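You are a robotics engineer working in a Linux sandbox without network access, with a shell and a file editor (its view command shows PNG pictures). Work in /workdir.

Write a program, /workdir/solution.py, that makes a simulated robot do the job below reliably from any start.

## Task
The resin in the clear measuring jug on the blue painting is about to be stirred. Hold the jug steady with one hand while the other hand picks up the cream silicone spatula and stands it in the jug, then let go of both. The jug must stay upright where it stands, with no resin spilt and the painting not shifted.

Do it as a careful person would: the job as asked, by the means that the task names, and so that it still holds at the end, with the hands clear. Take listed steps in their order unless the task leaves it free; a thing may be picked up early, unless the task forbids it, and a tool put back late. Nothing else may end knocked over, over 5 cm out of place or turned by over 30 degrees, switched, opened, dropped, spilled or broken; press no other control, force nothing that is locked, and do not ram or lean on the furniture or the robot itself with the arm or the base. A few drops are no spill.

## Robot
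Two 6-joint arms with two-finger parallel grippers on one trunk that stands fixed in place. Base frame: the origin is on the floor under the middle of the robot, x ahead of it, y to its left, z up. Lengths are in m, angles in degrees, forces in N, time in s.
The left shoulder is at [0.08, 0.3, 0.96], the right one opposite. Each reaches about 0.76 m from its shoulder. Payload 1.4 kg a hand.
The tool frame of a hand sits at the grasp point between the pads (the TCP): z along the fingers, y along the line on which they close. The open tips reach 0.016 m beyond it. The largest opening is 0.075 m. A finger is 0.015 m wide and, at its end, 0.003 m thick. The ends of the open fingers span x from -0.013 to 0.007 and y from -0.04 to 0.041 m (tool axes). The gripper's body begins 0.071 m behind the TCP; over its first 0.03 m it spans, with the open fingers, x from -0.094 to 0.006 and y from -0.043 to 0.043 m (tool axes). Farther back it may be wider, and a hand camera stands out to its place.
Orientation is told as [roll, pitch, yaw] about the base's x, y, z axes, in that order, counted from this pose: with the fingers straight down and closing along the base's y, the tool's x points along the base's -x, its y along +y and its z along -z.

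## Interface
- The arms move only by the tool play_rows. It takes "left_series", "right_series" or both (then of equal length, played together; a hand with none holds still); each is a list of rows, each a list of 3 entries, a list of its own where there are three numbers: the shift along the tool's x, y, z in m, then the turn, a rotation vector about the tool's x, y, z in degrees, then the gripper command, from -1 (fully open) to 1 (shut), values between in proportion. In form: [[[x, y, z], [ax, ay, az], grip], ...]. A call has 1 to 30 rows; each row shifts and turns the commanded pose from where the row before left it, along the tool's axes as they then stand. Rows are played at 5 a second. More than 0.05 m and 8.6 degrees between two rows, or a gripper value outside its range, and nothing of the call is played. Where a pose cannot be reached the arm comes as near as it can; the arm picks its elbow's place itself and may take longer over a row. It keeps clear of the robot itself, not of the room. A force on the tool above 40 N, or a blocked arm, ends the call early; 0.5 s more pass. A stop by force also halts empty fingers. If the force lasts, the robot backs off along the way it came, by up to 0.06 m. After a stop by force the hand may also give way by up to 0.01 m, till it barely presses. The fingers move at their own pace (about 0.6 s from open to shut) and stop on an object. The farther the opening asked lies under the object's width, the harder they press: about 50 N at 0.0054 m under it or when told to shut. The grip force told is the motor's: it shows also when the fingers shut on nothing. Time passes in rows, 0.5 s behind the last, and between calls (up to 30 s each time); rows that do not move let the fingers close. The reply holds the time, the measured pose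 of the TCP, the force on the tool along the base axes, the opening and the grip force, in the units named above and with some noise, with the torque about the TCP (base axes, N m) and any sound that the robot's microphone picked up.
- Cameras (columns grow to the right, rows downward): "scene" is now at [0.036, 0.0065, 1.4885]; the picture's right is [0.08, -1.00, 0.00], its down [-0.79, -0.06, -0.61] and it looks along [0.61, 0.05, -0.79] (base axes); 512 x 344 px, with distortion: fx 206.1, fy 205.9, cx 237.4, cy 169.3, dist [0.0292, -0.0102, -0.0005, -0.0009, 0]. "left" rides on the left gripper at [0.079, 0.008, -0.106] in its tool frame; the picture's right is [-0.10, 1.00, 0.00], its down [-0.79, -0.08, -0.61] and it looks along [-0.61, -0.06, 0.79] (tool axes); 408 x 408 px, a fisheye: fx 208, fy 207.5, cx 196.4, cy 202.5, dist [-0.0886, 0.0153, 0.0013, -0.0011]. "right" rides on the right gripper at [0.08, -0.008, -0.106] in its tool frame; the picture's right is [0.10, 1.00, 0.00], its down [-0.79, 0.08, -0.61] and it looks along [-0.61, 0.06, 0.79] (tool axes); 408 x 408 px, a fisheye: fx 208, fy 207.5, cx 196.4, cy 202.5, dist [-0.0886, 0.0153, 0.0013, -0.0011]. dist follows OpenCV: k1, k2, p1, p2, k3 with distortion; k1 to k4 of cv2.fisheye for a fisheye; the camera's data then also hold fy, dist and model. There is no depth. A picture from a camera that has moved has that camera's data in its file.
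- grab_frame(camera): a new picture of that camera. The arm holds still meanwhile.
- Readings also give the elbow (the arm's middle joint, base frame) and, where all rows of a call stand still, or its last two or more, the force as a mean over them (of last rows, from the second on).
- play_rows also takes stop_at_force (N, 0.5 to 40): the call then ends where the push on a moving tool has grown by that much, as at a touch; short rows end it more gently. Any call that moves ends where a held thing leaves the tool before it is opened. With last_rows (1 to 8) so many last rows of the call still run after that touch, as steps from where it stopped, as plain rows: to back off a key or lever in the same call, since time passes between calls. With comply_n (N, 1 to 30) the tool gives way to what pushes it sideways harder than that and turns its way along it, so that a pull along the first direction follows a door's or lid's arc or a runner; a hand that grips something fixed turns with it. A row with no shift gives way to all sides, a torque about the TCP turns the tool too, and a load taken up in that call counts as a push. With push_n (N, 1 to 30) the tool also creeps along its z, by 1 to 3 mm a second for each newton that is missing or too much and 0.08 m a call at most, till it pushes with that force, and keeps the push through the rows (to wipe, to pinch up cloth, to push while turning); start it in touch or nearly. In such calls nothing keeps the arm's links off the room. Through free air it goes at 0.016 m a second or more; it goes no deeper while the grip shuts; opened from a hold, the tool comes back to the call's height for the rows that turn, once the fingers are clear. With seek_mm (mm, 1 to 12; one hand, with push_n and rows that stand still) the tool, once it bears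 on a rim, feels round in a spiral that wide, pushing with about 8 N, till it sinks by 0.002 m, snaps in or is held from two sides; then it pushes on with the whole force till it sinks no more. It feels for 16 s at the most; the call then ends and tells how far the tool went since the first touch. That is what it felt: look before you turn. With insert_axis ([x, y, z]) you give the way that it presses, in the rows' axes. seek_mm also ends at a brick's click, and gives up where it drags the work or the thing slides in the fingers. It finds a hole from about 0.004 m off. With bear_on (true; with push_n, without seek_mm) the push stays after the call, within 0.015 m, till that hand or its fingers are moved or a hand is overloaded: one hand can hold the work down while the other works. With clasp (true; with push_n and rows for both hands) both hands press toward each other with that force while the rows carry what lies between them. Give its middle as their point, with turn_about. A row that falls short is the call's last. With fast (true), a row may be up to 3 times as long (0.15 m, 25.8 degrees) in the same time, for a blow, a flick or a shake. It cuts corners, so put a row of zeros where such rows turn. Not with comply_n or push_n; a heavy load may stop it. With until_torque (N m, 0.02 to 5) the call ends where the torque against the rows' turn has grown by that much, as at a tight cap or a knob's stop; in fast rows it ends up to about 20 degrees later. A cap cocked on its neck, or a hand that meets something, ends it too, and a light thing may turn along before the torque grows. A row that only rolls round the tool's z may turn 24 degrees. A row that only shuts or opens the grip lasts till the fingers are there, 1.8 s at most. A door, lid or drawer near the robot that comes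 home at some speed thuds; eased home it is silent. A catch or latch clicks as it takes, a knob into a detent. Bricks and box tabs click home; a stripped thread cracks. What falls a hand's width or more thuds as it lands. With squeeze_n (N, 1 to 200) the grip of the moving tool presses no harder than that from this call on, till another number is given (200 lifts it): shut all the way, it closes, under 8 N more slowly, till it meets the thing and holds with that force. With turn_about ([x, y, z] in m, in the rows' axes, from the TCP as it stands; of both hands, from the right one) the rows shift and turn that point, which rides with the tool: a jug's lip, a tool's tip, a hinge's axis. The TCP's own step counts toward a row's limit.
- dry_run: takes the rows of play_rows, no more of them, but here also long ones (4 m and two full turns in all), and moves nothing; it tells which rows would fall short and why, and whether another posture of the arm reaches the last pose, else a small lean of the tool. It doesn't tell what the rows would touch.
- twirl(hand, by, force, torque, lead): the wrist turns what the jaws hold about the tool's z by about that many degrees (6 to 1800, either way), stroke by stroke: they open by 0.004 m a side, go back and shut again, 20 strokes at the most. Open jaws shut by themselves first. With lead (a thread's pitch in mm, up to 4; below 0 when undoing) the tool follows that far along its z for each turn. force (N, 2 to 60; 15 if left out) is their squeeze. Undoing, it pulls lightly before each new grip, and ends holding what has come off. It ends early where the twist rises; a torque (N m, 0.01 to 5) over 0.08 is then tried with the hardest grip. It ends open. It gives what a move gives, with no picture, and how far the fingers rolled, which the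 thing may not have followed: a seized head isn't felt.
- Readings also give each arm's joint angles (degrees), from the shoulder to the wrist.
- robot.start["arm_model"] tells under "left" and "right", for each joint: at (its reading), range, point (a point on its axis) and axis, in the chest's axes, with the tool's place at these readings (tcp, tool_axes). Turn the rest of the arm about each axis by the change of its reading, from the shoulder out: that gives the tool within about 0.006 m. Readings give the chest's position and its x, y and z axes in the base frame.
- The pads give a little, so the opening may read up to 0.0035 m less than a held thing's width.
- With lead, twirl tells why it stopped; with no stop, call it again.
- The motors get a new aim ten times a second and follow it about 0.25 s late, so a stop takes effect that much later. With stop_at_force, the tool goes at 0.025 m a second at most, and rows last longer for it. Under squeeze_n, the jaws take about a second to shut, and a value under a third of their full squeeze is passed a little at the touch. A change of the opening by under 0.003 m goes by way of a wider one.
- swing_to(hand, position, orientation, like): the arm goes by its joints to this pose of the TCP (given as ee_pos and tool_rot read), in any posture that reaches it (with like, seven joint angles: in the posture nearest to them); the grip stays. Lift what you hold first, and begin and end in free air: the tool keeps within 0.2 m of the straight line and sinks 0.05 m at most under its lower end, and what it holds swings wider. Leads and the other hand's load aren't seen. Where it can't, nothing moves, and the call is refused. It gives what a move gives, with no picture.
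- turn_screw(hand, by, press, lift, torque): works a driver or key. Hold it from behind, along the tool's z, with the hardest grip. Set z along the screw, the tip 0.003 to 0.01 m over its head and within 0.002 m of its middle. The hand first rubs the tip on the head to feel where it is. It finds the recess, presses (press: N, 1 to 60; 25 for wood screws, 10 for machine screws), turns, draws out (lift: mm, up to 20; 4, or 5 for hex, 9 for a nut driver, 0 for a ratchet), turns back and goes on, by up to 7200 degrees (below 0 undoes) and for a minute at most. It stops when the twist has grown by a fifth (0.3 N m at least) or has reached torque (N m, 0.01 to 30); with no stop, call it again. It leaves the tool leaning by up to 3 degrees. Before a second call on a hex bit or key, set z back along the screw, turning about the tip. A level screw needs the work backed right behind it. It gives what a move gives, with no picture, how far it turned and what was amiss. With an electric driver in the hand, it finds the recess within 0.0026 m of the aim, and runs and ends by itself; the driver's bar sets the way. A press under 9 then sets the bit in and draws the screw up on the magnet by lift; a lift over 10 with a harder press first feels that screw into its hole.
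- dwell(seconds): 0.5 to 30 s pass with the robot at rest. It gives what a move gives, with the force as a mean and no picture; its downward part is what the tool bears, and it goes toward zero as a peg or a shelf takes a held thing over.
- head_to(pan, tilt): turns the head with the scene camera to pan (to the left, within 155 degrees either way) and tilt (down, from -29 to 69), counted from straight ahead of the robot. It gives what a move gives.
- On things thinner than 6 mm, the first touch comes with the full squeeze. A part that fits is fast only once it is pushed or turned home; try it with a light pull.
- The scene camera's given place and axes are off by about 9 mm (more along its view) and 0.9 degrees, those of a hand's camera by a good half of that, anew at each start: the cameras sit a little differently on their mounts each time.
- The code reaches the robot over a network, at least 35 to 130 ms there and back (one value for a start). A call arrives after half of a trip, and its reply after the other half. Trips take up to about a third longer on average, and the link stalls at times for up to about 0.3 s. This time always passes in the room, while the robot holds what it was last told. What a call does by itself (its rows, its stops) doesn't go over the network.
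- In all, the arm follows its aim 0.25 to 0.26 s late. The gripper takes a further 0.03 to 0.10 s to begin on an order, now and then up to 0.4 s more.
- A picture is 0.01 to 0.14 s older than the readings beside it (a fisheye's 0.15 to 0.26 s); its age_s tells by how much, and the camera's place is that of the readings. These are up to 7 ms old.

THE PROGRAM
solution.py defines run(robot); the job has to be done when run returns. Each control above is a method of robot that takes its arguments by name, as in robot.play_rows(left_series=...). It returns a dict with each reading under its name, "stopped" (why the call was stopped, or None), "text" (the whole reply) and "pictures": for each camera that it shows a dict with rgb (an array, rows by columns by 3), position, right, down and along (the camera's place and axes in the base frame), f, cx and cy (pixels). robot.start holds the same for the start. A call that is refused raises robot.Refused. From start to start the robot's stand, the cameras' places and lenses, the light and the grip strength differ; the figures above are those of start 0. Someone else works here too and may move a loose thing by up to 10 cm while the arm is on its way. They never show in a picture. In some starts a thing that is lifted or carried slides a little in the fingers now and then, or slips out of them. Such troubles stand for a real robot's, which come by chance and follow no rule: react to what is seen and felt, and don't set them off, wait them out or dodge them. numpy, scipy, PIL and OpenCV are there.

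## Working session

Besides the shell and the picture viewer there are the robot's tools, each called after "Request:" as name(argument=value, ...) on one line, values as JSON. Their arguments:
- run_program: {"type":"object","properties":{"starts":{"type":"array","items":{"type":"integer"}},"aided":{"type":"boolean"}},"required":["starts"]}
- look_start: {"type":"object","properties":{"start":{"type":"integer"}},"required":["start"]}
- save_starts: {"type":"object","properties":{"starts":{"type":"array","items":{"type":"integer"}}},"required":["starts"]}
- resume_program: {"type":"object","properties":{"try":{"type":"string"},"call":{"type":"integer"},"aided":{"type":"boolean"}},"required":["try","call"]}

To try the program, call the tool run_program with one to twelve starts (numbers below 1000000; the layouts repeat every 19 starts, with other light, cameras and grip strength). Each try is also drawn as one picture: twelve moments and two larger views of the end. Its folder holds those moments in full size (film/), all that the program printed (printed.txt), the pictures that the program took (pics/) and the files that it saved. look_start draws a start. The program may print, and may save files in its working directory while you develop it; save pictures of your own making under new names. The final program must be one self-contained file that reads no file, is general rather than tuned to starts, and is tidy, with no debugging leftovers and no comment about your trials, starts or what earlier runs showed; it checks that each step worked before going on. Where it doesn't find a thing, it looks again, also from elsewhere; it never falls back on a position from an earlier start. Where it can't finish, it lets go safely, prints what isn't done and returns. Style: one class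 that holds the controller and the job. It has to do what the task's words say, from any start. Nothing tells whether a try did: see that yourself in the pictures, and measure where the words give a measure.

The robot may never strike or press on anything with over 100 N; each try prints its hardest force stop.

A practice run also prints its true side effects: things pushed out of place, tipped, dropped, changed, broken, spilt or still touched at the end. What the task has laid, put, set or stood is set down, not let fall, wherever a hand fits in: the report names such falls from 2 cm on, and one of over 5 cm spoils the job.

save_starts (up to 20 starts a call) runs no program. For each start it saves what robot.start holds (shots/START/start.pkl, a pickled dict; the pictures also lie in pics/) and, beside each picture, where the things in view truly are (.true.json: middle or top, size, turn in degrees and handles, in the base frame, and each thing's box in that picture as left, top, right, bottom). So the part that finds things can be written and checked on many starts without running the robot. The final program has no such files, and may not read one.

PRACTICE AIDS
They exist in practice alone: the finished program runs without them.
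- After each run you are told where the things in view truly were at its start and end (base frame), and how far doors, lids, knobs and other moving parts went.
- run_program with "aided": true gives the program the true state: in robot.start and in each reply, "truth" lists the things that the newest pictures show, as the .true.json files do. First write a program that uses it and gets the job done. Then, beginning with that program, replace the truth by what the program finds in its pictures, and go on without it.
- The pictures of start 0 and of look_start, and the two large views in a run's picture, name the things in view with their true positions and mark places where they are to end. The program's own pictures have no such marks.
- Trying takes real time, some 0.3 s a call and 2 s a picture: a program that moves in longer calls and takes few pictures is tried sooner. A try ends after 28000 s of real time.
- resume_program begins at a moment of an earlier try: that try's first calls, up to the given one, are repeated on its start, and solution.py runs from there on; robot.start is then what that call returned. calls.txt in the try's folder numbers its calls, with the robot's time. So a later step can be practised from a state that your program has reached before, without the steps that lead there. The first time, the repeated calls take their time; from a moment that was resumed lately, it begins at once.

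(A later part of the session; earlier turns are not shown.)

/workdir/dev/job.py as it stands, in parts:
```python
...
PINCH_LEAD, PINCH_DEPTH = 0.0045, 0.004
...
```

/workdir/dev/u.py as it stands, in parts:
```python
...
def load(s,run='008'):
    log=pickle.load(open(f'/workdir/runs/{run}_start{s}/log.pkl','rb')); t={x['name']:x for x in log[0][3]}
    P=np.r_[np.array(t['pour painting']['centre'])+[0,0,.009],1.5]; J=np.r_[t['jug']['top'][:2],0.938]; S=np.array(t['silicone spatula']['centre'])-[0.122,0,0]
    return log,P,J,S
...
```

Request:
run_program(starts=[2001,2002,2003,2014,2015,2017,2018,2025,3137,4242,5353,6464])

```text
start 2001: the program ran to its end; ended at 103 s after 85 calls; force stops 0; side effects: none; picture: runs/017_start2001/film.png
truly, at the start (base frame, m): measuring jug middle [0.591, -0.059, 1.009], turned -89.0 degrees; silicone spatula middle [0.518, 0.2, 0.942], turned -90.0 degrees; jug top [0.591, -0.076, 0.942], turned -89.0 degrees; stand cup middle [0.499, -0.273, 0.89], turned -70.0 degrees; stand cup middle [0.502, 0.239, 0.89], turned -50.0 degrees; notched spreader middle [0.521, -0.446, 0.861], turned -98.0 degrees; stoneware spatula pot middle [0.58, 0.52, 0.923], turned -90.0 degrees; second drawer middle [0.59, 0.432, 0.72], slid to 0.0 (shut 0.0, open 0.36); mixing cup middle [0.5, -0.6, 0.906], turned -90.0 degrees; fourth drawer middle [0.588, -0.45, 0.719], slid to 0.0 (shut 0.0, open 0.36); pour painting middle [0.602, 0.004, 0.929], turned -88.0 degrees; third drawer middle [0.588, 0.012, 0.719], slid to 0.0 (shut 0.0, open 0.36)
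truly, at the end (base frame, m): measuring jug middle [0.595, -0.058, 1.009], turned -92.0 degrees; silicone spatula middle [0.569, -0.044, 1.061], turned -36.0 degrees; jug top [0.595, -0.075, 0.942], turned -92.0 degrees; stand cup middle [0.499, -0.273, 0.89], turned -70.0 degrees; stand cup middle [0.502, 0.239, 0.89], turned -50.0 degrees; notched spreader middle [0.521, -0.446, 0.861], turned -98.0 degrees; stoneware spatula pot middle [0.58, 0.52, 0.923], turned -90.0 degrees; mixing cup middle [0.5, -0.6, 0.906], turned -90.0 degrees; pour painting middle [0.603, 0.004, 0.929], turned -88.0 degrees
truly, parts that move: second drawer slides from 0 (shut) to 360 (open) mm: 0 at the start, 0 to 0 on the way, 0 at the end; fourth drawer slides from 0 (shut) to 360 (open) mm: 0 at the start, 0 to 0 on the way, 0 at the end; third drawer slides from 0 (shut) to 360 (open) mm: 0 at the start, 0 to 0 on the way, 0 at the end
Done: the spatula stands in the jug and both hands are clear.

start 2002: the program ran to its end; ended at 105 s after 89 calls; force stops 0; side effects: none; picture: runs/017_start2002/film.png
truly, at the start (base frame, m): measuring jug middle [0.641, -0.109, 1.009], turned -89.0 degrees; silicone spatula middle [0.568, 0.15, 0.942], turned -90.0 degrees; jug top [0.641, -0.126, 0.942], turned -89.0 degrees; stand cup middle [0.549, -0.323, 0.89], turned -70.0 degrees; notched spreader middle [0.571, -0.496, 0.861], turned -98.0 degrees; stand cup middle [0.552, 0.189, 0.89], turned -50.0 degrees; fourth drawer middle [0.638, -0.5, 0.719], slid to 0.0 (shut 0.0, open 0.36); pour painting middle [0.652, -0.046, 0.929], turned -88.0 degrees; stoneware spatula pot middle [0.63, 0.47, 0.923], turned -90.0 degrees; second drawer middle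 [0.64, 0.382, 0.72], slid to 0.0 (shut 0.0, open 0.36); mixing cup middle [0.55, -0.65, 0.906], turned -90.0 degrees; third drawer middle [0.638, -0.038, 0.719], slid to 0.0 (shut 0.0, open 0.36); mixing cup middle [0.805, -0.427, 0.906], turned -90.0 degrees
truly, at the end (base frame, m): measuring jug middle [0.635, -0.113, 1.009], turned -82.0 degrees; silicone spatula middle [0.609, -0.102, 1.06], turned -37.0 degrees; jug top [0.638, -0.13, 0.942], turned -82.0 degrees; stand cup middle [0.549, -0.323, 0.89], turned -70.0 degrees; stand cup middle [0.552, 0.189, 0.89], turned -50.0 degrees; notched spreader middle [0.571, -0.496, 0.861], turned -98.0 degrees; stoneware spatula pot middle [0.63, 0.47, 0.923], turned -90.0 degrees; pour painting middle [0.652, -0.046, 0.929], turned -88.0 degrees
truly, parts that move: fourth drawer slides from 0 (shut) to 360 (open) mm: 0 at the start, 0 to 0 on the way, 0 at the end; second drawer slides from 0 (shut) to 360 (open) mm: 0 at the start, 0 to 0 on the way, 0 at the end; third drawer slides from 0 (shut) to 360 (open) mm: 0 at the start, 0 to 0 on the way, 0 at the end
Done: the spatula stands in the jug and both hands are clear.

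start 2003: the program ran to its end; ended at 99 s after 81 calls; force stops 0; side effects: none; picture: runs/017_start2003/film.png
truly, at the start (base frame, m): measuring jug middle [0.591, -0.109, 1.009], turned -89.0 degrees; silicone spatula middle [0.518, 0.15, 0.942], turned -90.0 degrees; jug top [0.591, -0.126, 0.942], turned -89.0 degrees; stand cup middle [0.499, -0.323, 0.89], turned -70.0 degrees; stand cup middle [0.502, 0.189, 0.89], turned -50.0 degrees; notched spreader middle [0.521, -0.496, 0.861], turned -98.0 degrees; stoneware spatula pot middle [0.58, 0.47, 0.923], turned -90.0 degrees; second drawer middle [0.59, 0.382, 0.72], slid to 0.0 (shut 0.0, open 0.36); fourth drawer middle [0.588, -0.5, 0.719], slid to 0.0 (shut 0.0, open 0.36); pour painting middle [0.602, -0.046, 0.929], turned -88.0 degrees; mixing cup middle [0.5, -0.65, 0.906], turned -90.0 degrees; third drawer middle [0.588, -0.038, 0.719], slid to 0.0 (shut 0.0, open 0.36); spirit level middle [0.65, 0.575, 0.886], turned 2.0 degrees
truly, at the end (base frame, m): measuring jug middle [0.586, -0.113, 1.009], turned -84.0 degrees; silicone spatula middle [0.559, -0.106, 1.058], turned -43.0 degrees; jug top [0.588, -0.131, 0.942], turned -84.0 degrees; stand cup middle [0.499, -0.323, 0.89], turned -70.0 degrees; stand cup middle [0.502, 0.189, 0.89], turned -50.0 degrees; notched spreader middle [0.521, -0.496, 0.861], turned -98.0 degrees; stoneware spatula pot middle [0.58, 0.47, 0.923], turned -90.0 degrees; pour painting middle [0.602, -0.046, 0.929], turned -88.0 degrees; mixing cup middle [0.5, -0.65, 0.906], turned -90.0 degrees
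truly, parts that move: second drawer slides from 0 (shut) to 360 (open) mm: 0 at the start, 0 to 0 on the way, 0 at the end; fourth drawer slides from 0 (shut) to 360 (open) mm: 0 at the start, 0 to 0 on the way, 0 at the end; third drawer slides from 0 (shut) to 360 (open) mm: 0 at the start, 0 to 0 on the way, 0 at the end
Done: the spatula stands in the jug and both hands are clear.

start 2014: the program ran to its end; ended at 99 s after 85 calls; force stops 0; side effects: none; picture: runs/017_start2014/film.png
truly, at the start (base frame, m): measuring jug middle [0.591, -0.059, 1.009], turned -89.0 degrees; silicone spatula middle [0.518, 0.2, 0.942], turned -90.0 degrees; jug top [0.591, -0.076, 0.942], turned -89.0 degrees; stand cup middle [0.499, -0.273, 0.89], turned -70.0 degrees; stand cup middle [0.502, 0.239, 0.89], turned -50.0 degrees; notched spreader middle [0.521, -0.446, 0.861], turned -98.0 degrees; stoneware spatula pot middle [0.58, 0.52, 0.923], turned -90.0 degrees; second drawer middle [0.59, 0.432, 0.72], slid to 0.0 (shut 0.0, open 0.36); mixing cup middle [0.5, -0.6, 0.906], turned -90.0 degrees; fourth drawer middle [0.588, -0.45, 0.719], slid to 0.0 (shut 0.0, open 0.36); pour painting middle [0.602, 0.004, 0.929], turned -88.0 degrees; third drawer middle [0.588, 0.012, 0.719], slid to 0.0 (shut 0.0, open 0.36)
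truly, at the end (base frame, m): measuring jug middle [0.588, -0.061, 1.009], turned -87.0 degrees; silicone spatula middle [0.561, -0.054, 1.058], turned -34.0 degrees; jug top [0.589, -0.078, 0.942], turned -87.0 degrees; stand cup middle [0.499, -0.273, 0.89], turned -70.0 degrees; stand cup middle [0.502, 0.239, 0.89], turned -50.0 degrees; notched spreader middle [0.521, -0.446, 0.861], turned -98.0 degrees; stoneware spatula pot middle [0.58, 0.52, 0.923], turned -90.0 degrees; mixing cup middle [0.5, -0.6, 0.906], turned -90.0 degrees; pour painting middle [0.602, 0.003, 0.929], turned -88.0 degrees
truly, parts that move: second drawer slides from 0 (shut) to 360 (open) mm: 0 at the start, 0 to 0 on the way, 0 at the end; fourth drawer slides from 0 (shut) to 360 (open) mm: 0 at the start, 0 to 0 on the way, 0 at the end; third drawer slides from 0 (shut) to 360 (open) mm: 0 at the start, 0 to 0 on the way, 0 at the end
Done: the spatula stands in the jug and both hands are clear.

start 2015: the program ran to its end; ended at 107 s after 84 calls; force stops 0; side effects: none; picture: runs/017_start2015/film.png
truly, at the start (base frame, m): measuring jug middle [0.641, -0.109, 1.009], turned -89.0 degrees; silicone spatula middle [0.568, 0.15, 0.942], turned -90.0 degrees; jug top [0.641, -0.126, 0.942], turned -89.0 degrees; stand cup middle [0.549, -0.323, 0.89], turned -70.0 degrees; notched spreader middle [0.571, -0.496, 0.861], turned -98.0 degrees; stand cup middle [0.552, 0.189, 0.89], turned -50.0 degrees; fourth drawer middle [0.638, -0.5, 0.719], slid to 0.0 (shut 0.0, open 0.36); stoneware spatula pot middle [0.63, 0.47, 0.923], turned -90.0 degrees; pour painting middle [0.652, -0.046, 0.929], turned -88.0 degrees; second drawer middle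 [0.64, 0.382, 0.72], slid to 0.0 (shut 0.0, open 0.36); mixing cup middle [0.55, -0.65, 0.906], turned -90.0 degrees; third drawer middle [0.638, -0.038, 0.719], slid to 0.0 (shut 0.0, open 0.36); mixing cup middle [0.805, -0.427, 0.906], turned -90.0 degrees
truly, at the end (base frame, m): measuring jug middle [0.64, -0.111, 1.009], turned -88.0 degrees; silicone spatula middle [0.612, -0.1, 1.061], turned -43.0 degrees; jug top [0.641, -0.129, 0.942], turned -88.0 degrees; stand cup middle [0.549, -0.323, 0.89], turned -70.0 degrees; stand cup middle [0.552, 0.189, 0.89], turned -50.0 degrees; stoneware spatula pot middle [0.63, 0.47, 0.923], turned -90.0 degrees; notched spreader middle [0.571, -0.496, 0.861], turned -98.0 degrees
truly, parts that move: fourth drawer slides from 0 (shut) to 360 (open) mm: 0 at the start, 0 to 0 on the way, 0 at the end; second drawer slides from 0 (shut) to 360 (open) mm: 0 at the start, 0 to 0 on the way, 0 at the end; third drawer slides from 0 (shut) to 360 (open) mm: 0 at the start, 0 to 0 on the way, 0 at the end
Done: the spatula stands in the jug and both hands are clear.

start 2017: the program ran to its end; ended at 106 s after 84 calls; force stops 0; side effects: none; picture: runs/017_start2017/film.png
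truly, at the start (base frame, m): measuring jug middle [0.591, -0.059, 1.009], turned -89.0 degrees; silicone spatula middle [0.518, 0.2, 0.942], turned -90.0 degrees; jug top [0.591, -0.076, 0.942], turned -89.0 degrees; stand cup middle [0.499, -0.273, 0.89], turned -70.0 degrees; stand cup middle [0.502, 0.239, 0.89], turned -50.0 degrees; notched spreader middle [0.521, -0.446, 0.861], turned -98.0 degrees; stoneware spatula pot middle [0.58, 0.52, 0.923], turned -90.0 degrees; second drawer middle [0.59, 0.432, 0.72], slid to 0.0 (shut 0.0, open 0.36); mixing cup middle [0.5, -0.6, 0.906], turned -90.0 degrees; fourth drawer middle [0.588, -0.45, 0.719], slid to 0.0 (shut 0.0, open 0.36); pour painting middle [0.602, 0.004, 0.929], turned -88.0 degrees; third drawer middle [0.588, 0.012, 0.719], slid to 0.0 (shut 0.0, open 0.36)
truly, at the end (base frame, m): measuring jug middle [0.598, -0.052, 1.009], turned -97.0 degrees; silicone spatula middle [0.564, -0.053, 1.057], turned -31.0 degrees; jug top [0.596, -0.07, 0.942], turned -97.0 degrees; stand cup middle [0.502, 0.239, 0.89], turned -50.0 degrees; stand cup middle [0.499, -0.273, 0.89], turned -70.0 degrees; notched spreader middle [0.521, -0.446, 0.861], turned -98.0 degrees; stoneware spatula pot middle [0.58, 0.52, 0.923], turned -90.0 degrees; mixing cup middle [0.5, -0.6, 0.906], turned -90.0 degrees; pour painting middle [0.603, 0.004, 0.929], turned -89.0 degrees
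truly, parts that move: second drawer slides from 0 (shut) to 360 (open) mm: 0 at the start, 0 to 0 on the way, 0 at the end; fourth drawer slides from 0 (shut) to 360 (open) mm: 0 at the start, 0 to 0 on the way, 0 at the end; third drawer slides from 0 (shut) to 360 (open) mm: 0 at the start, 0 to 0 on the way, 0 at the end
Done: the spatula stands in the jug and both hands are clear.

start 2018: the program ran to its end; ended at 102 s after 85 calls; force stops 0; side effects: none; picture: runs/017_start2018/film.png
truly, at the start (base frame, m): measuring jug middle [0.641, -0.109, 1.009], turned -89.0 degrees; silicone spatula middle [0.568, 0.15, 0.942], turned -90.0 degrees; jug top [0.641, -0.126, 0.942], turned -89.0 degrees; stand cup middle [0.549, -0.323, 0.89], turned -70.0 degrees; notched spreader middle [0.571, -0.496, 0.861], turned -98.0 degrees; stand cup middle [0.552, 0.189, 0.89], turned -50.0 degrees; fourth drawer middle [0.638, -0.5, 0.719], slid to 0.0 (shut 0.0, open 0.36); pour painting middle [0.652, -0.046, 0.929], turned -88.0 degrees; stoneware spatula pot middle [0.63, 0.47, 0.923], turned -90.0 degrees; mixing cup middle [0.55, -0.65, 0.906], turned -90.0 degrees; second drawer middle [0.64, 0.382, 0.72], slid to 0.0 (shut 0.0, open 0.36); third drawer middle [0.638, -0.038, 0.719], slid to 0.0 (shut 0.0, open 0.36); mixing cup middle [0.805, -0.427, 0.906], turned -90.0 degrees; mixing cup middle [0.77, -0.55, 0.906], turned -90.0 degrees
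truly, at the end (base frame, m): measuring jug middle [0.645, -0.106, 1.009], turned -93.0 degrees; silicone spatula middle [0.613, -0.096, 1.061], turned -37.0 degrees; jug top [0.644, -0.124, 0.942], turned -93.0 degrees; stand cup middle [0.549, -0.323, 0.89], turned -70.0 degrees; stand cup middle [0.552, 0.189, 0.89], turned -50.0 degrees; stoneware spatula pot middle [0.63, 0.47, 0.923], turned -90.0 degrees; notched spreader middle [0.571, -0.496, 0.861], turned -98.0 degrees; pour painting middle [0.653, -0.046, 0.929], turned -88.0 degrees
truly, parts that move: fourth drawer slides from 0 (shut) to 360 (open) mm: 0 at the start, 0 to 0 on the way, 0 at the end; second drawer slides from 0 (shut) to 360 (open) mm: 0 at the start, 0 to 0 on the way, 0 at the end; third drawer slides from 0 (shut) to 360 (open) mm: 0 at the start, 0 to 0 on the way, 0 at the end
Done: the spatula stands in the jug and both hands are clear.

start 2025: the program ran to its end; ended at 101 s after 84 calls; force stops 0; side effects: none; picture: runs/017_start2025/film.png
truly, at the start (base frame, m): measuring jug middle [0.591, -0.109, 1.009], turned -89.0 degrees; silicone spatula middle [0.518, 0.15, 0.942], turned -90.0 degrees; jug top [0.591, -0.126, 0.942], turned -89.0 degrees; stand cup middle [0.499, -0.323, 0.89], turned -70.0 degrees; stand cup middle [0.502, 0.189, 0.89], turned -50.0 degrees; notched spreader middle [0.521, -0.496, 0.861], turned -98.0 degrees; stoneware spatula pot middle [0.58, 0.47, 0.923], turned -90.0 degrees; second drawer middle [0.59, 0.382, 0.72], slid to 0.0 (shut 0.0, open 0.36); fourth drawer middle [0.588, -0.5, 0.719], slid to 0.0 (shut 0.0, open 0.36); pour painting middle [0.602, -0.046, 0.929], turned -88.0 degrees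; mixing cup middle [0.5, -0.65, 0.906], turned -90.0 degrees; third drawer middle [0.588, -0.038, 0.719], slid to 0.0 (shut 0.0, open 0.36); spirit level middle [0.65, 0.575, 0.886], turned 2.0 degrees
truly, at the end (base frame, m): measuring jug middle [0.592, -0.109, 1.009], turned -90.0 degrees; silicone spatula middle [0.561, -0.104, 1.059], turned -35.0 degrees; jug top [0.592, -0.127, 0.942], turned -90.0 degrees; stand cup middle [0.499, -0.323, 0.89], turned -70.0 degrees; stand cup middle [0.502, 0.189, 0.89], turned -50.0 degrees; stoneware spatula pot middle [0.58, 0.47, 0.923], turned -90.0 degrees; notched spreader middle [0.521, -0.496, 0.861], turned -98.0 degrees; pour painting middle [0.603, -0.046, 0.929], turned -89.0 degrees; mixing cup middle [0.5, -0.65, 0.906], turned -90.0 degrees
truly, parts that move: second drawer slides from 0 (shut) to 360 (open) mm: 0 at the start, 0 to 0 on the way, 0 at the end; fourth drawer slides from 0 (shut) to 360 (open) mm: 0 at the start, 0 to 0 on the way, 0 at the end; third drawer slides from 0 (shut) to 360 (open) mm: 0 at the start, 0 to 0 on the way, 0 at the end
Done: the spatula stands in the jug and both hands are clear.

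start 3137: the program ran to its end; ended at 104 s after 84 calls; force stops 0; side effects: none; picture: runs/017_start3137/film.png
truly, at the start (base frame, m): measuring jug middle [0.591, -0.109, 1.009], turned -89.0 degrees; silicone spatula middle [0.518, 0.15, 0.942], turned -90.0 degrees; jug top [0.591, -0.126, 0.942], turned -89.0 degrees; stand cup middle [0.499, -0.323, 0.89], turned -70.0 degrees; stand cup middle [0.502, 0.189, 0.89], turned -50.0 degrees; notched spreader middle [0.521, -0.496, 0.861], turned -98.0 degrees; stoneware spatula pot middle [0.58, 0.47, 0.923], turned -90.0 degrees; second drawer middle [0.59, 0.382, 0.72], slid to 0.0 (shut 0.0, open 0.36); fourth drawer middle [0.588, -0.5, 0.719], slid to 0.0 (shut 0.0, open 0.36); pour painting middle [0.602, -0.046, 0.929], turned -88.0 degrees; mixing cup middle [0.5, -0.65, 0.906], turned -90.0 degrees; third drawer middle [0.588, -0.038, 0.719], slid to 0.0 (shut 0.0, open 0.36); spirit level middle [0.65, 0.575, 0.886], turned 2.0 degrees
truly, at the end (base frame, m): measuring jug middle [0.59, -0.11, 1.009], turned -89.0 degrees; silicone spatula middle [0.561, -0.102, 1.059], turned -33.0 degrees; jug top [0.591, -0.127, 0.942], turned -89.0 degrees; stand cup middle [0.499, -0.323, 0.89], turned -70.0 degrees; stand cup middle [0.502, 0.19, 0.89], turned -50.0 degrees; stoneware spatula pot middle [0.58, 0.47, 0.923], turned -90.0 degrees; notched spreader middle [0.521, -0.496, 0.861], turned -98.0 degrees; pour painting middle [0.603, -0.045, 0.929], turned -89.0 degrees; mixing cup middle [0.5, -0.65, 0.906], turned -90.0 degrees
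truly, parts that move: second drawer slides from 0 (shut) to 360 (open) mm: 0 at the start, 0 to 0 on the way, 0 at the end; fourth drawer slides from 0 (shut) to 360 (open) mm: 0 at the start, 0 to 0 on the way, 0 at the end; third drawer slides from 0 (shut) to 360 (open) mm: 0 at the start, 0 to 0 on the way, 0 at the end
Done: the spatula stands in the jug and both hands are clear.

start 4242: the program ran to its end; ended at 98 s after 84 calls; force stops 0; side effects: none; picture: runs/017_start4242/film.png
truly, at the start (base frame, m): measuring jug middle [0.591, -0.109, 1.009], turned -89.0 degrees; silicone spatula middle [0.518, 0.15, 0.942], turned -90.0 degrees; jug top [0.591, -0.126, 0.942], turned -89.0 degrees; stand cup middle [0.499, -0.323, 0.89], turned -70.0 degrees; stand cup middle [0.502, 0.189, 0.89], turned -50.0 degrees; notched spreader middle [0.521, -0.496, 0.861], turned -98.0 degrees; stoneware spatula pot middle [0.58, 0.47, 0.923], turned -90.0 degrees; second drawer middle [0.59, 0.382, 0.72], slid to 0.0 (shut 0.0, open 0.36); fourth drawer middle [0.588, -0.5, 0.719], slid to 0.0 (shut 0.0, open 0.36); pour painting middle [0.602, -0.046, 0.929], turned -88.0 degrees; mixing cup middle [0.5, -0.65, 0.906], turned -90.0 degrees; third drawer middle [0.588, -0.038, 0.719], slid to 0.0 (shut 0.0, open 0.36); spirit level middle [0.65, 0.575, 0.886], turned 2.0 degrees
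truly, at the end (base frame, m): measuring jug middle [0.594, -0.108, 1.009], turned -91.0 degrees; silicone spatula middle [0.563, -0.101, 1.06], turned -36.0 degrees; jug top [0.594, -0.126, 0.942], turned -91.0 degrees; stand cup middle [0.499, -0.323, 0.89], turned -70.0 degrees; stand cup middle [0.502, 0.189, 0.89], turned -50.0 degrees; notched spreader middle [0.521, -0.496, 0.861], turned -98.0 degrees; stoneware spatula pot middle [0.58, 0.47, 0.923], turned -90.0 degrees; pour painting middle [0.603, -0.046, 0.929], turned -88.0 degrees; mixing cup middle [0.5, -0.65, 0.906], turned -90.0 degrees
truly, parts that move: second drawer slides from 0 (shut) to 360 (open) mm: 0 at the start, 0 to 0 on the way, 0 at the end; fourth drawer slides from 0 (shut) to 360 (open) mm: 0 at the start, 0 to 0 on the way, 0 at the end; third drawer slides from 0 (shut) to 360 (open) mm: 0 at the start, 0 to 0 on the way, 0 at the end
Done: the spatula stands in the jug and both hands are clear.

start 5353: the program ran to its end; ended at 101 s after 85 calls; force stops 0; side effects: none; picture: runs/017_start5353/film.png
truly, at the start (base frame, m): measuring jug middle [0.591, -0.109, 1.009], turned -89.0 degrees; silicone spatula middle [0.518, 0.15, 0.942], turned -90.0 degrees; jug top [0.591, -0.126, 0.942], turned -89.0 degrees; stand cup middle [0.499, -0.323, 0.89], turned -70.0 degrees; stand cup middle [0.502, 0.189, 0.89], turned -50.0 degrees; notched spreader middle [0.521, -0.496, 0.861], turned -98.0 degrees; stoneware spatula pot middle [0.58, 0.47, 0.923], turned -90.0 degrees; second drawer middle [0.59, 0.382, 0.72], slid to 0.0 (shut 0.0, open 0.36); fourth drawer middle [0.588, -0.5, 0.719], slid to 0.0 (shut 0.0, open 0.36); pour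 painting middle [0.602, -0.046, 0.929], turned -88.0 degrees; mixing cup middle [0.5, -0.65, 0.906], turned -90.0 degrees; third drawer middle [0.588, -0.038, 0.719], slid to 0.0 (shut 0.0, open 0.36); spirit level middle [0.65, 0.575, 0.886], turned 2.0 degrees
truly, at the end (base frame, m): measuring jug middle [0.593, -0.109, 1.009], turned -91.0 degrees; silicone spatula middle [0.562, -0.103, 1.059], turned -37.0 degrees; jug top [0.593, -0.127, 0.942], turned -91.0 degrees; stand cup middle [0.499, -0.323, 0.89], turned -70.0 degrees; stand cup middle [0.502, 0.189, 0.89], turned -50.0 degrees; notched spreader middle [0.521, -0.496, 0.861], turned -98.0 degrees; stoneware spatula pot middle [0.58, 0.47, 0.923], turned -90.0 degrees; pour painting middle [0.603, -0.046, 0.929], turned -89.0 degrees; mixing cup middle [0.5, -0.65, 0.906], turned -90.0 degrees
truly, parts that move: second drawer slides from 0 (shut) to 360 (open) mm: 0 at the start, 0 to 0 on the way, 0 at the end; fourth drawer slides from 0 (shut) to 360 (open) mm: 0 at the start, 0 to 0 on the way, 0 at the end; third drawer slides from 0 (shut) to 360 (open) mm: 0 at the start, 0 to 0 on the way, 0 at the end
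Done: the spatula stands in the jug and both hands are clear.

start 6464: the program ran to its end; ended at 100 s after 82 calls; force stops 0; side effects: none; picture: runs/017_start6464/film.png
truly, at the start (base frame, m): measuring jug middle [0.641, -0.109, 1.009], turned -89.0 degrees; silicone spatula middle [0.568, 0.15, 0.942], turned -90.0 degrees; jug top [0.641, -0.126, 0.942], turned -89.0 degrees; stand cup middle [0.549, -0.323, 0.89], turned -70.0 degrees; notched spreader middle [0.571, -0.496, 0.861], turned -98.0 degrees; stand cup middle [0.552, 0.189, 0.89], turned -50.0 degrees; fourth drawer middle [0.638, -0.5, 0.719], slid to 0.0 (shut 0.0, open 0.36); pour painting middle [0.652, -0.046, 0.929], turned -88.0 degrees; stoneware spatula pot middle [0.63, 0.47, 0.923], turned -90.0 degrees; mixing cup middle [0.55, -0.65, 0.906], turned -90.0 degrees; second drawer middle [0.64, 0.382, 0.72], slid to 0.0 (shut 0.0, open 0.36); third drawer middle [0.638, -0.038, 0.719], slid to 0.0 (shut 0.0, open 0.36); mixing cup middle [0.805, -0.427, 0.906], turned -90.0 degrees; mixing cup middle [0.77, -0.55, 0.906], turned -90.0 degrees
truly, at the end (base frame, m): measuring jug middle [0.642, -0.109, 1.009], turned -90.0 degrees; silicone spatula middle [0.611, -0.101, 1.061], turned -35.0 degrees; jug top [0.642, -0.127, 0.942], turned -90.0 degrees; stand cup middle [0.549, -0.323, 0.89], turned -70.0 degrees; stand cup middle [0.552, 0.189, 0.89], turned -50.0 degrees; stoneware spatula pot middle [0.63, 0.47, 0.923], turned -90.0 degrees; notched spreader middle [0.571, -0.496, 0.861], turned -98.0 degrees; pour painting middle [0.653, -0.046, 0.929], turned -88.0 degrees
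truly, parts that move: fourth drawer slides from 0 (shut) to 360 (open) mm: 0 at the start, 0 to 0 on the way, 0 at the end; second drawer slides from 0 (shut) to 360 (open) mm: 0 at the start, 0 to 0 on the way, 0 at the end; third drawer slides from 0 (shut) to 360 (open) mm: 0 at the start, 0 to 0 on the way, 0 at the end
Done: the spatula stands in the jug and both hands are clear.
```

View /workdir/runs/017_start2017/film.png

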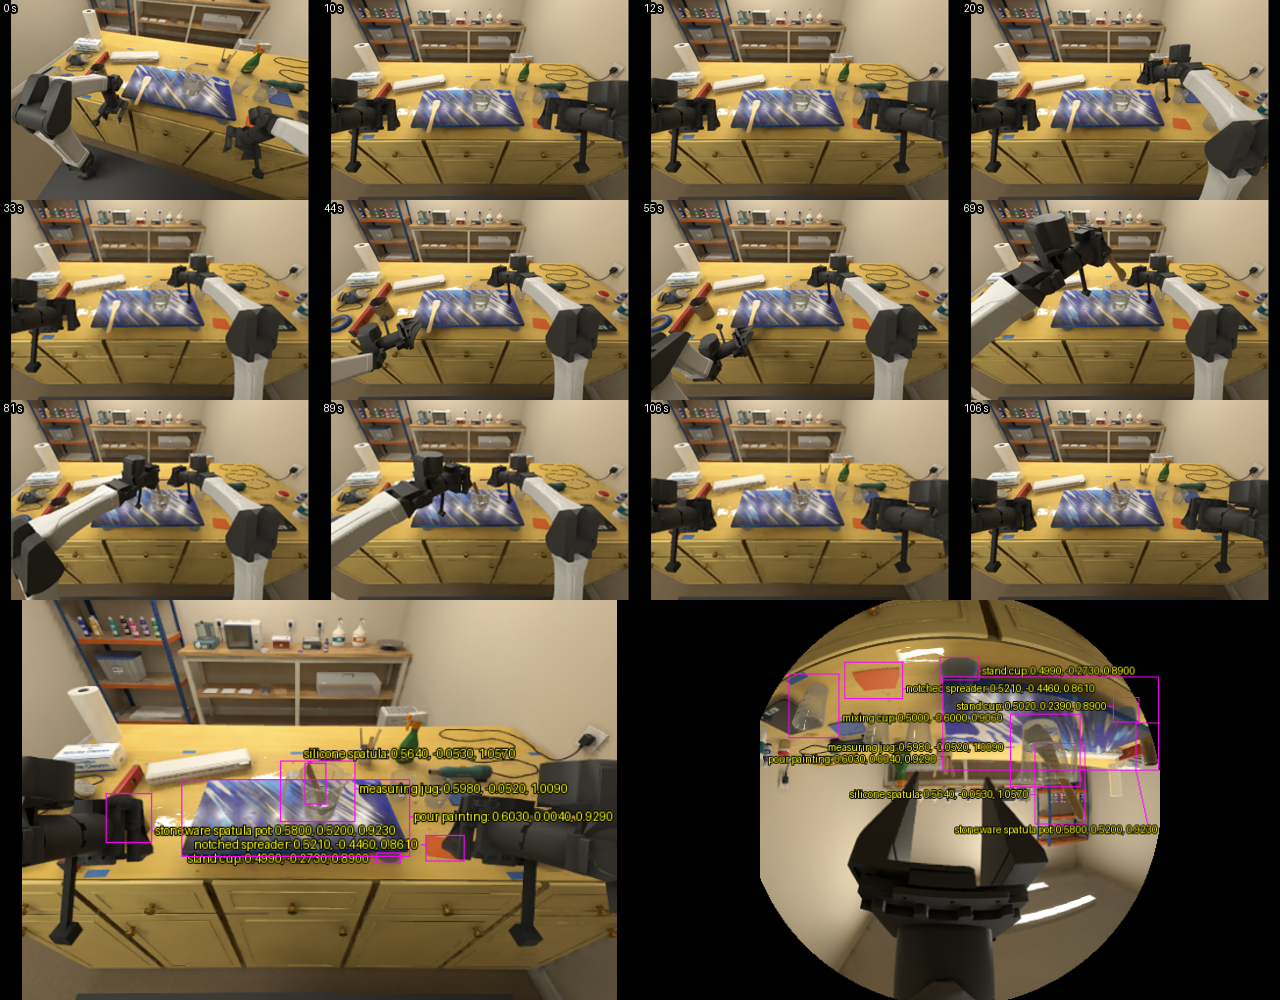

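```bash
cd /workdir; cat dev/tr.py; cat dev/sheet.py; ls runs/017_start2017 runs/017_start2017/pics | head -70
```

```text
import sys,pickle,numpy as np,glob
for d in sys.argv[1:]:
    log=pickle.load(open(d+'/log.pkl','rb')); print(d); last={}
    for i,(c,p,st,tr) in enumerate(log):
        for t in tr or []:
            if t['name'] in('pour painting','jug'):
                v=(t.get('centre') or t.get('top'),t['yaw'],t.get('tilt'))
                if last.get(t['name'])!=v: print('  ',i,c,st['time'],t['name'],v); last[t['name']]=v
import sys,pickle,cv2,numpy as np
log=pickle.load(open(sys.argv[1]+'/log.pkl','rb')); sc=float(sys.argv[2]); nc=int(sys.argv[3])
idx=[int(a) for a in sys.argv[4:]] or range(len(log))
ims=[]
for i in idx:
    c,p=log[i][:2]; im=p['rgb'][...,::-1]
    im=im[::-1,::-1] if c!='scene' else cv2.resize(im[20:272,110:362],(408,408))
    im=cv2.resize(im,None,fx=sc,fy=sc,interpolation=cv2.INTER_CUBIC); cv2.putText(im,f'{i} {c}',(3,18),0,.6,(0,255,255),2); ims.append(im)
while len(ims)%nc: ims.append(ims[0]*0)
cv2.imwrite('/workdir/dev/a.png',np.vstack([np.hstack(ims[i:i+nc]) for i in range(0,len(ims),nc)]))
runs/017_start2017:
calls.txt
film
film.png
pics
printed.txt
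solution.py

runs/017_start2017/pics:
000_left.json
000_left.png
000_right.json
000_right.png
000_scene.json
000_scene.png
007_scene.json
007_scene.png
008_scene.json
008_scene.png
009_scene.json
009_scene.png
010_scene.json
010_scene.png
011_scene.json
011_scene.png
014_scene.json
014_scene.png
015_right.json
015_right.png
017_scene.json
017_scene.png
018_right.json
018_right.png
021_scene.json
021_scene.png
022_right.json
022_right.png
025_scene.json
025_scene.png
026_right.json
026_right.png
030_right.json
030_right.png
031_scene.json
031_scene.png
034_left.json
034_left.png
037_scene.json
037_scene.png
038_left.json
038_left.png
041_scene.json
041_scene.png
042_left.json
042_left.png
045_scene.json
045_scene.png
046_left.json
046_left.png
049_scene.json
049_scene.png
050_right.json
050_right.png
058_scene.json
058_scene.png
059_right.json
059_right.png
062_scene.json
062_scene.png
063_right.json
```

```bash
cd /workdir; printf "import sys; sys.path.insert(0,'/workdir/dev')\nfrom harness import run\n" > solution.py
```

```text
(no output)
```

Request:
run_program(starts=[2017,2002,2003], aided=true)

```text
start 2017: the program ran to its end; ended at 106 s after 83 calls; force stops 0; side effects: none; picture: runs/018_start2017/film.png
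truly, at the start (base frame, m): measuring jug middle [0.591, -0.059, 1.009], turned -89.0 degrees; silicone spatula middle [0.518, 0.2, 0.942], turned -90.0 degrees; jug top [0.591, -0.076, 0.942], turned -89.0 degrees; stand cup middle [0.499, -0.273, 0.89], turned -70.0 degrees; stand cup middle [0.502, 0.239, 0.89], turned -50.0 degrees; notched spreader middle [0.521, -0.446, 0.861], turned -98.0 degrees; stoneware spatula pot middle [0.58, 0.52, 0.923], turned -90.0 degrees; second drawer middle [0.59, 0.432, 0.72], slid to 0.0 (shut 0.0, open 0.36); mixing cup middle [0.5, -0.6, 0.906], turned -90.0 degrees; fourth drawer middle [0.588, -0.45, 0.719], slid to 0.0 (shut 0.0, open 0.36); pour painting middle [0.602, 0.004, 0.929], turned -88.0 degrees; third drawer middle [0.588, 0.012, 0.719], slid to 0.0 (shut 0.0, open 0.36)
truly, at the end (base frame, m): measuring jug middle [0.598, -0.052, 1.009], turned -97.0 degrees; silicone spatula middle [0.563, -0.053, 1.058], turned -27.0 degrees; jug top [0.596, -0.07, 0.942], turned -97.0 degrees; stand cup middle [0.502, 0.239, 0.89], turned -50.0 degrees; stand cup middle [0.499, -0.273, 0.89], turned -70.0 degrees; notched spreader middle [0.521, -0.446, 0.861], turned -98.0 degrees; stoneware spatula pot middle [0.58, 0.52, 0.923], turned -90.0 degrees; mixing cup middle [0.5, -0.6, 0.906], turned -90.0 degrees; pour painting middle [0.603, 0.004, 0.929], turned -89.0 degrees
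truly, parts that move: second drawer slides from 0 (shut) to 360 (open) mm: 0 at the start, 0 to 0 on the way, 0 at the end; fourth drawer slides from 0 (shut) to 360 (open) mm: 0 at the start, 0 to 0 on the way, 0 at the end; third drawer slides from 0 (shut) to 360 (open) mm: 0 at the start, 0 to 0 on the way, 0 at the end
Done: the spatula stands in the jug and both hands are clear.

start 2002: the program ran to its end; ended at 102 s after 86 calls; force stops 0; side effects: none; picture: runs/018_start2002/film.png
truly, at the start (base frame, m): measuring jug middle [0.641, -0.109, 1.009], turned -89.0 degrees; silicone spatula middle [0.568, 0.15, 0.942], turned -90.0 degrees; jug top [0.641, -0.126, 0.942], turned -89.0 degrees; stand cup middle [0.549, -0.323, 0.89], turned -70.0 degrees; notched spreader middle [0.571, -0.496, 0.861], turned -98.0 degrees; stand cup middle [0.552, 0.189, 0.89], turned -50.0 degrees; fourth drawer middle [0.638, -0.5, 0.719], slid to 0.0 (shut 0.0, open 0.36); pour painting middle [0.652, -0.046, 0.929], turned -88.0 degrees; stoneware spatula pot middle [0.63, 0.47, 0.923], turned -90.0 degrees; second drawer middle [0.64, 0.382, 0.72], slid to 0.0 (shut 0.0, open 0.36); mixing cup middle [0.55, -0.65, 0.906], turned -90.0 degrees; third drawer middle [0.638, -0.038, 0.719], slid to 0.0 (shut 0.0, open 0.36); mixing cup middle [0.805, -0.427, 0.906], turned -90.0 degrees
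truly, at the end (base frame, m): measuring jug middle [0.639, -0.111, 1.009], turned -86.0 degrees; silicone spatula middle [0.609, -0.102, 1.06], turned -33.0 degrees; jug top [0.64, -0.129, 0.942], turned -86.0 degrees; stand cup middle [0.549, -0.323, 0.89], turned -70.0 degrees; stand cup middle [0.552, 0.189, 0.89], turned -50.0 degrees; notched spreader middle [0.571, -0.496, 0.861], turned -98.0 degrees; stoneware spatula pot middle [0.63, 0.47, 0.923], turned -90.0 degrees; pour painting middle [0.653, -0.046, 0.929], turned -88.0 degrees
truly, parts that move: fourth drawer slides from 0 (shut) to 360 (open) mm: 0 at the start, 0 to 0 on the way, 0 at the end; second drawer slides from 0 (shut) to 360 (open) mm: 0 at the start, 0 to 0 on the way, 0 at the end; third drawer slides from 0 (shut) to 360 (open) mm: 0 at the start, 0 to 0 on the way, 0 at the end
Done: the spatula stands in the jug and both hands are clear.

start 2003: the program ran to its end; ended at 100 s after 84 calls; force stops 0; side effects: none; picture: runs/018_start2003/film.png
truly, at the start (base frame, m): measuring jug middle [0.591, -0.109, 1.009], turned -89.0 degrees; silicone spatula middle [0.518, 0.15, 0.942], turned -90.0 degrees; jug top [0.591, -0.126, 0.942], turned -89.0 degrees; stand cup middle [0.499, -0.323, 0.89], turned -70.0 degrees; stand cup middle [0.502, 0.189, 0.89], turned -50.0 degrees; notched spreader middle [0.521, -0.496, 0.861], turned -98.0 degrees; stoneware spatula pot middle [0.58, 0.47, 0.923], turned -90.0 degrees; second drawer middle [0.59, 0.382, 0.72], slid to 0.0 (shut 0.0, open 0.36); fourth drawer middle [0.588, -0.5, 0.719], slid to 0.0 (shut 0.0, open 0.36); pour painting middle [0.602, -0.046, 0.929], turned -88.0 degrees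; mixing cup middle [0.5, -0.65, 0.906], turned -90.0 degrees; third drawer middle [0.588, -0.038, 0.719], slid to 0.0 (shut 0.0, open 0.36); spirit level middle [0.65, 0.575, 0.886], turned 2.0 degrees
truly, at the end (base frame, m): measuring jug middle [0.594, -0.108, 1.009], turned -92.0 degrees; silicone spatula middle [0.561, -0.105, 1.059], turned -39.0 degrees; jug top [0.594, -0.125, 0.942], turned -92.0 degrees; stand cup middle [0.499, -0.323, 0.89], turned -70.0 degrees; stand cup middle [0.502, 0.189, 0.89], turned -50.0 degrees; notched spreader middle [0.521, -0.496, 0.861], turned -98.0 degrees; stoneware spatula pot middle [0.58, 0.47, 0.923], turned -90.0 degrees; pour painting middle [0.603, -0.046, 0.929], turned -89.0 degrees; mixing cup middle [0.5, -0.65, 0.906], turned -90.0 degrees
truly, parts that move: second drawer slides from 0 (shut) to 360 (open) mm: 0 at the start, 0 to 0 on the way, 0 at the end; fourth drawer slides from 0 (shut) to 360 (open) mm: 0 at the start, 0 to 0 on the way, 0 at the end; third drawer slides from 0 (shut) to 360 (open) mm: 0 at the start, 0 to 0 on the way, 0 at the end
Done: the spatula stands in the jug and both hands are clear.
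```

```bash
cd /workdir; cp dev/job_v2.py solution.py; python dev/tr.py runs/018_start*; for s in 2017 2003; do grep -E "right|sight_jug|plan_pinch" runs/018_start$s/detail.txt | sed -n 3,17p | cut -c1-220; done
```

```text
runs/018_start2002
   0 scene 9.6 jug ([0.641, -0.126, 0.942], -89.0, None)
   0 scene 9.6 pour painting ([0.652, -0.046, 0.929], -88.0, 0)
   15 right 33.6 jug ([0.64, -0.128, 0.942], -86.0, None)
   17 left 38.5 pour painting ([0.653, -0.046, 0.929], -88.0, 0)
   32 scene 78.2 jug ([0.64, -0.129, 0.942], -86.0, None)
runs/018_start2003
   0 scene 9.5 jug ([0.591, -0.126, 0.942], -89.0, None)
   0 scene 9.5 pour painting ([0.602, -0.046, 0.929], -88.0, 0)
   13 right 32.1 jug ([0.593, -0.125, 0.942], -92.0, None)
   16 scene 43.0 pour painting ([0.603, -0.046, 0.929], -89.0, 0)
   24 scene 64.1 jug ([0.594, -0.125, 0.942], -92.0, None)
runs/018_start2017
   0 scene 9.9 jug ([0.591, -0.076, 0.942], -89.0, None)
   0 scene 9.9 pour painting ([0.602, 0.004, 0.929], -88.0, 0)
   13 right 33.3 jug ([0.596, -0.069, 0.942], -97.0, None)
   15 left 37.7 pour painting ([0.603, 0.004, 0.929], -89.0, 0)
   34 scene 106.1 jug ([0.596, -0.07, 0.942], -97.0, None)
  14.0 jaws right 0.04 -> 0.0399 0.0
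  16.7 swing right [ 430.5 -144.2 1156.9] err [-2.7 -0.2 -0.1] m 33 F [-1.  -0.4  0.8] w 0.0399 
  16.7 sight_jug True [593.3 -75.8 946.9] e [-9.3  4.5 20.5  6.5 -2.  -1.5] truth [0.591, -0.059, 1.009] yaw -89.0 tilt 0
  16.7 plan_pinch -50 22
  19.9 swing right [ 583.  -165.4 1137.9] err [-2.2 -0.8  1.6] m 50 F [-5.9  0.5 -3. ] w 0.0399 
  19.9 sight_jug True [593.3 -75.7 946.9] e [-9.   1.7 22.4  5.  -0.7 -0.3] truth [0.591, -0.059, 1.009] yaw -89.0 tilt 0
  24.0 go right [ 613.7 -139.6 1107.9] err [ 4.3  0.5 -1. ] m 58 F [2.7 0.4 1.1] w 0.0399 
  24.0 sight_jug True [593.4 -75.5 946.9] e [-10.2  -2.8  23.1   4.9  -0.6  -0.2] truth [0.591, -0.059, 1.009] yaw -89.0 tilt 0
  27.6 go right [ 636.7 -120.1 1082.9] err [ 0.1 -0.3  0.1] m 53 F [-6.6 -1.3 -2.7] w 0.0399 
  27.6 sight_jug True [593.4 -75.5 946.9] e [-10.9  -2.2  21.2   5.1  -0.8  -0.1] truth [0.591, -0.059, 1.009] yaw -89.0 tilt 0
  29.7 go right [ 636.7 -120.1 1082.9] err [0.4 0.1 0.3] m 51 F [-6.4 -2.1 -2.4] w 0.0399 
  33.3 jaws right 0 -> 0.0057 9.8
  33.3 sight_jug True [593.7 -75.4 946.9] e [-15.2  -4.4  24.3   4.9  -0.6  -0.4] truth [0.598, -0.052, 1.008] yaw -97.0 tilt 0
  95.9 jaws right 0.02 -> 0.0198 0.1
  97.5 jaws right 0.05 -> 0.0498 0.2
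  13.0 jaws right 0.04 -> 0.04 0.1
  15.2 swing right [ 408.9 -190.5 1148.4] err [-2.6 -0.9 -1.3] m 35 F [-4.  -1.6 -3.4] w 0.04 
  15.2 sight_jug True [ 583.2 -139.2  938.4] e [-11.3 -15.9  -5.8  -2.3   3.1   0.3] truth [0.591, -0.109, 1.009] yaw -89.0 tilt 0
  15.2 plan_pinch -45 22
  18.8 swing right [ 580.8 -229.4 1129.4] err [-0.5  2.8  3. ] m 41 F [-5.2  0.4 -3.6] w 0.04 
  18.8 sight_jug True [ 582.9 -139.4  938.4] e [ -2.9 -10.5  -8.8  -1.4   3.2  -0.4] truth [0.591, -0.109, 1.009] yaw -89.0 tilt 0
  22.2 go right [ 608.7 -201.3 1099.4] err [ 0.2  1.  -1.4] m 44 F [0.8 0.3 1.5] w 0.04 
  22.2 sight_jug True [ 582.8 -139.3  938.4] e [ -2.5 -11.6 -10.4  -1.3   2.9  -0.1] truth [0.591, -0.109, 1.009] yaw -89.0 tilt 0
  25.6 go right [ 629.8 -180.  1074.4] err [ 0.9 -0.3 -0.6] m 46 F [-10.1  -1.5  -4.2] w 0.04 
  25.6 sight_jug True [ 582.8 -139.3  938.4] e [ -3.5 -12.5 -12.1  -1.5   2.4   0.2] truth [0.591, -0.109, 1.009] yaw -89.0 tilt 0
  28.6 go right [ 629.8 -179.9 1074.4] err [ 0.5 -0.1  0.1] m 47 F [3.1 0.4 1.3] w 0.04 
  32.1 jaws right 0 -> 0.0061 6.4
  32.1 sight_jug True [ 582.7 -139.2  938.4] e [ -4.9 -13.1 -10.   -1.6   2.7  -0. ] truth [0.594, -0.107, 1.008] yaw -92.0 tilt 0
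  89.8 jaws right 0.02 -> 0.0202 0.1
  91.4 jaws right 0.05 -> 0.0501 0.1
```

```bash
cd /workdir; cat > dev/pin.py <<'E'
import glob,re,pickle,numpy as np,os,sys
for d in sorted(glob.glob('runs/*')):
    if not os.path.exists(d+'/detail.txt') or not os.path.exists(d+'/log.pkl') or d<(sys.argv[1] if len(sys.argv)>1 else ''): continue
    t=open(d+'/detail.txt').read()
    m=re.findall(r'plan_pinch (\S+) (\S+)',t)
    if len(m)!=1: continue
    log=pickle.load(open(d+'/log.pkl','rb')); J=[]
    for c,p,st,tr in log:
        for x in tr or []:
            if x['name']=='jug' and st['time']<45: J.append((x.get('centre') or x.get('top'),x['yaw']))
    if not J: continue
    az=float(m[0][0]); dd=(np.array(J[-1][0])-J[0][0])*1000; c=np.radians(az+90); a=np.radians(az)
    hy=re.findall(r'search_jug \[.*?\] (\S+)',t)[:2]
    w=re.findall(r'jaws right 0 -> (\S+) (\S+)',t)
    lead=re.findall(r'PINCH_LEAD, PINCH_DEPTH = (.*)',open('dev/job.py').read())
    print(d[5:],m[0],hy,'along %.1f out %.1f'%(dd[0]*np.cos(c)+dd[1]*np.sin(c),dd[0]*np.cos(a)+dd[1]*np.sin(a)),'dyaw',J[-1][1]-J[0][1],w[:1])
E
python dev/pin.py
```

```text
009_start0 ('-50', '22') ['90', '90'] along 5.6 out -0.5 dyaw -6.0 [('0.007', '11.1')]
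009_start1 ('-55', '22') ['87', '87'] along 7.5 out -2.0 dyaw -7.0 [('0.007', '30.6')]
009_start2 ('-50', '22') ['90', '90'] along 8.8 out -4.3 dyaw -8.0 [('0.0056', '8.0')]
011_start14 ('-40', '22') ['96', '96'] along 0.6 out 0.8 dyaw -1.0 [('0.0065', '12.6')]
011_start15 ('-45', '22') ['93', '93'] along -0.7 out 0.7 dyaw 0.0 [('0.0072', '46.1')]
011_start16 ('-45', '22') ['93', '93'] along 2.8 out 0.0 dyaw -3.0 [('0.006', '10.5')]
011_start17 ('-50', '22') ['90', '90'] along 5.8 out 0.9 dyaw -5.0 [('0.0062', '8.6')]
011_start18 ('-50', '22') ['90', '90'] along 1.4 out -0.1 dyaw -2.0 [('0.0065', '29.5')]
011_start19 ('-50', '22') ['90', '90'] along 0.8 out 0.6 dyaw -1.0 [('0.0059', '43.2')]
011_start20 ('-45', '16') ['93', '93'] along -0.7 out 0.7 dyaw 0.0 [('0.007', '45.2')]
011_start21 ('-45', '22') ['93', '93'] along -0.7 out -0.7 dyaw -1.0 [('0.0059', '12.2')]
011_start22 ('-50', '22') ['90', '90'] along -4.2 out 0.4 dyaw 4.0 [('0.008', '21.2')]
011_start23 ('-50', '16') ['90', '90'] along -3.5 out 1.0 dyaw 4.0 [('0.0076', '21.2')]
011_start24 ('-45', '22') ['93', '93'] along 2.8 out 0.0 dyaw -3.0 [('0.0059', '13.2')]
011_start25 ('-50', '22') ['87', '87'] along 2.3 out 1.9 dyaw -2.0 [('0.0069', '10.8')]
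014_start0 ('-50', '22') ['87', '90'] along 0.0 out 0.0 dyaw -1.0 [('0.0075', '13.1')]
014_start1 ('-50', '16') ['87', '87'] along 0.0 out 0.0 dyaw -1.0 [('0.0083', '20.6')]
014_start4 ('-45', '16') ['90', '90'] along 0.0 out 0.0 dyaw -1.0 [('0.0073', '17.9')]
014_start909 ('-50', '22') ['90', '90'] along 0.0 out 0.0 dyaw -1.0 [('0.0087', '21.0')]
015_start0 ('-50', '22') ['90', '90'] along -2.8 out 0.2 dyaw 3.0 [('0.0081', '11.7')]
015_start1 ('-55', '22') ['87', '87'] along 0.8 out 0.6 dyaw -2.0 [('0.0064', '32.9')]
015_start2 ('-50', '22') ['90', '90'] along 1.5 out 1.3 dyaw -2.0 [('0.0067', '50.3')]
015_start3 ('-50', '22') ['90', '90'] along -3.5 out 1.0 dyaw 2.0 [('0.0081', '21.8')]
015_start4 ('-50', '16') ['90', '90'] along -2.1 out 0.9 dyaw 3.0 [('0.0073', '45.2')]
015_start5 ('-50', '22') ['90', '90'] along 3.5 out -1.0 dyaw -3.0 [('0.0061', '12.2')]
015_start6 ('-45', '22') ['93', '93'] along 3.5 out 0.7 dyaw -4.0 [('0.0059', '10.3')]
016_start6 ('-45', '22') ['93', '93'] along -4.2 out -0.0 dyaw 5.0 [('0.0088', '25.5')]
016_start7 ('-50', '22') ['90', '90'] along -3.5 out 1.0 dyaw 4.0 [('0.0078', '8.6')]
016_start8 ('-50', '22') ['90', '90'] along -1.4 out 0.1 dyaw 2.0 [('0.0071', '42.2')]
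016_start9 ('-45', '22') ['93', '93'] along 4.2 out 0.0 dyaw -4.0 [('0.0059', '11.2')]
018_start2002 ('-45', '16') ['93', '93'] along -2.1 out 0.7 dyaw 3.0 [('0.0076', '20.0')]
018_start2003 ('-45', '22') ['93', '93'] along 2.1 out 0.7 dyaw -3.0 [('0.0061', '6.4')]
018_start2017 ('-50', '22') ['90', '90'] along 8.3 out -2.1 dyaw -8.0 [('0.0057', '9.8')]
```

```bash
cd /workdir; python - <<'E'
import pickle
for d in ['018_start2017','018_start2002','018_start2003','016_start8','015_start2','015_start4','011_start15']:
    log=pickle.load(open('runs/'+d+'/log.pkl','rb'))
    seen=set(); out=[]
    for c,p,st,tr in log:
        if st['time'] in seen or st['right_grip_width']>0.02: continue
        seen.add(st['time']); out.append(f"{st['time']:.0f}:{st['right_grip_width']*1000:.1f}/{st['right_finger_force']:.0f}")
    print(d,' '.join(out))
E
grep -n "right" runs/018_start2017/calls.txt | sed -n 14,20p | cut -c1-300
```

```text
018_start2017 33:5.7/10 38:5.7/10 44:5.7/9 48:5.7/9 51:5.7/9 53:5.7/9 67:5.7/9 71:5.7/9 74:5.7/9 81:5.7/10 92:5.7/9
018_start2002 34:7.6/20 38:7.6/20 44:7.6/20 48:7.6/20 52:7.6/20 53:7.6/20 67:7.6/19 70:7.6/20 72:7.6/20 78:7.6/20 90:7.6/20
018_start2003 32:6.1/6 37:6.1/7 43:6.1/7 47:6.1/7 49:6.1/7 51:6.1/7 64:6.1/7 67:6.1/7 70:6.1/7 76:6.1/6 88:6.1/6
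016_start8 34:7.1/42 39:7.0/42 45:7.0/42 49:7.0/41 53:7.0/42 54:7.0/42 68:7.0/42 75:7.0/42 89:7.0/42
015_start2 38:6.7/50 42:6.6/50 48:6.6/50 52:6.5/50 55:6.5/49 56:6.5/49 70:6.5/49 73:6.4/49 75:6.4/49 82:6.4/49 93:6.4/49
015_start4 32:7.3/45 36:7.1/45 38:7.1/46 43:7.1/46 49:7.1/45 52:7.1/45 56:7.1/46 58:7.1/45 71:7.1/45 74:7.1/45 76:7.1/45 83:7.1/45 94:7.1/45
011_start15 29:7.2/46 34:7.2/46 42:7.2/47 45:7.2/46 48:7.2/47 62:7.2/46 68:7.0/45 75:7.0/46 87:6.9/45
```

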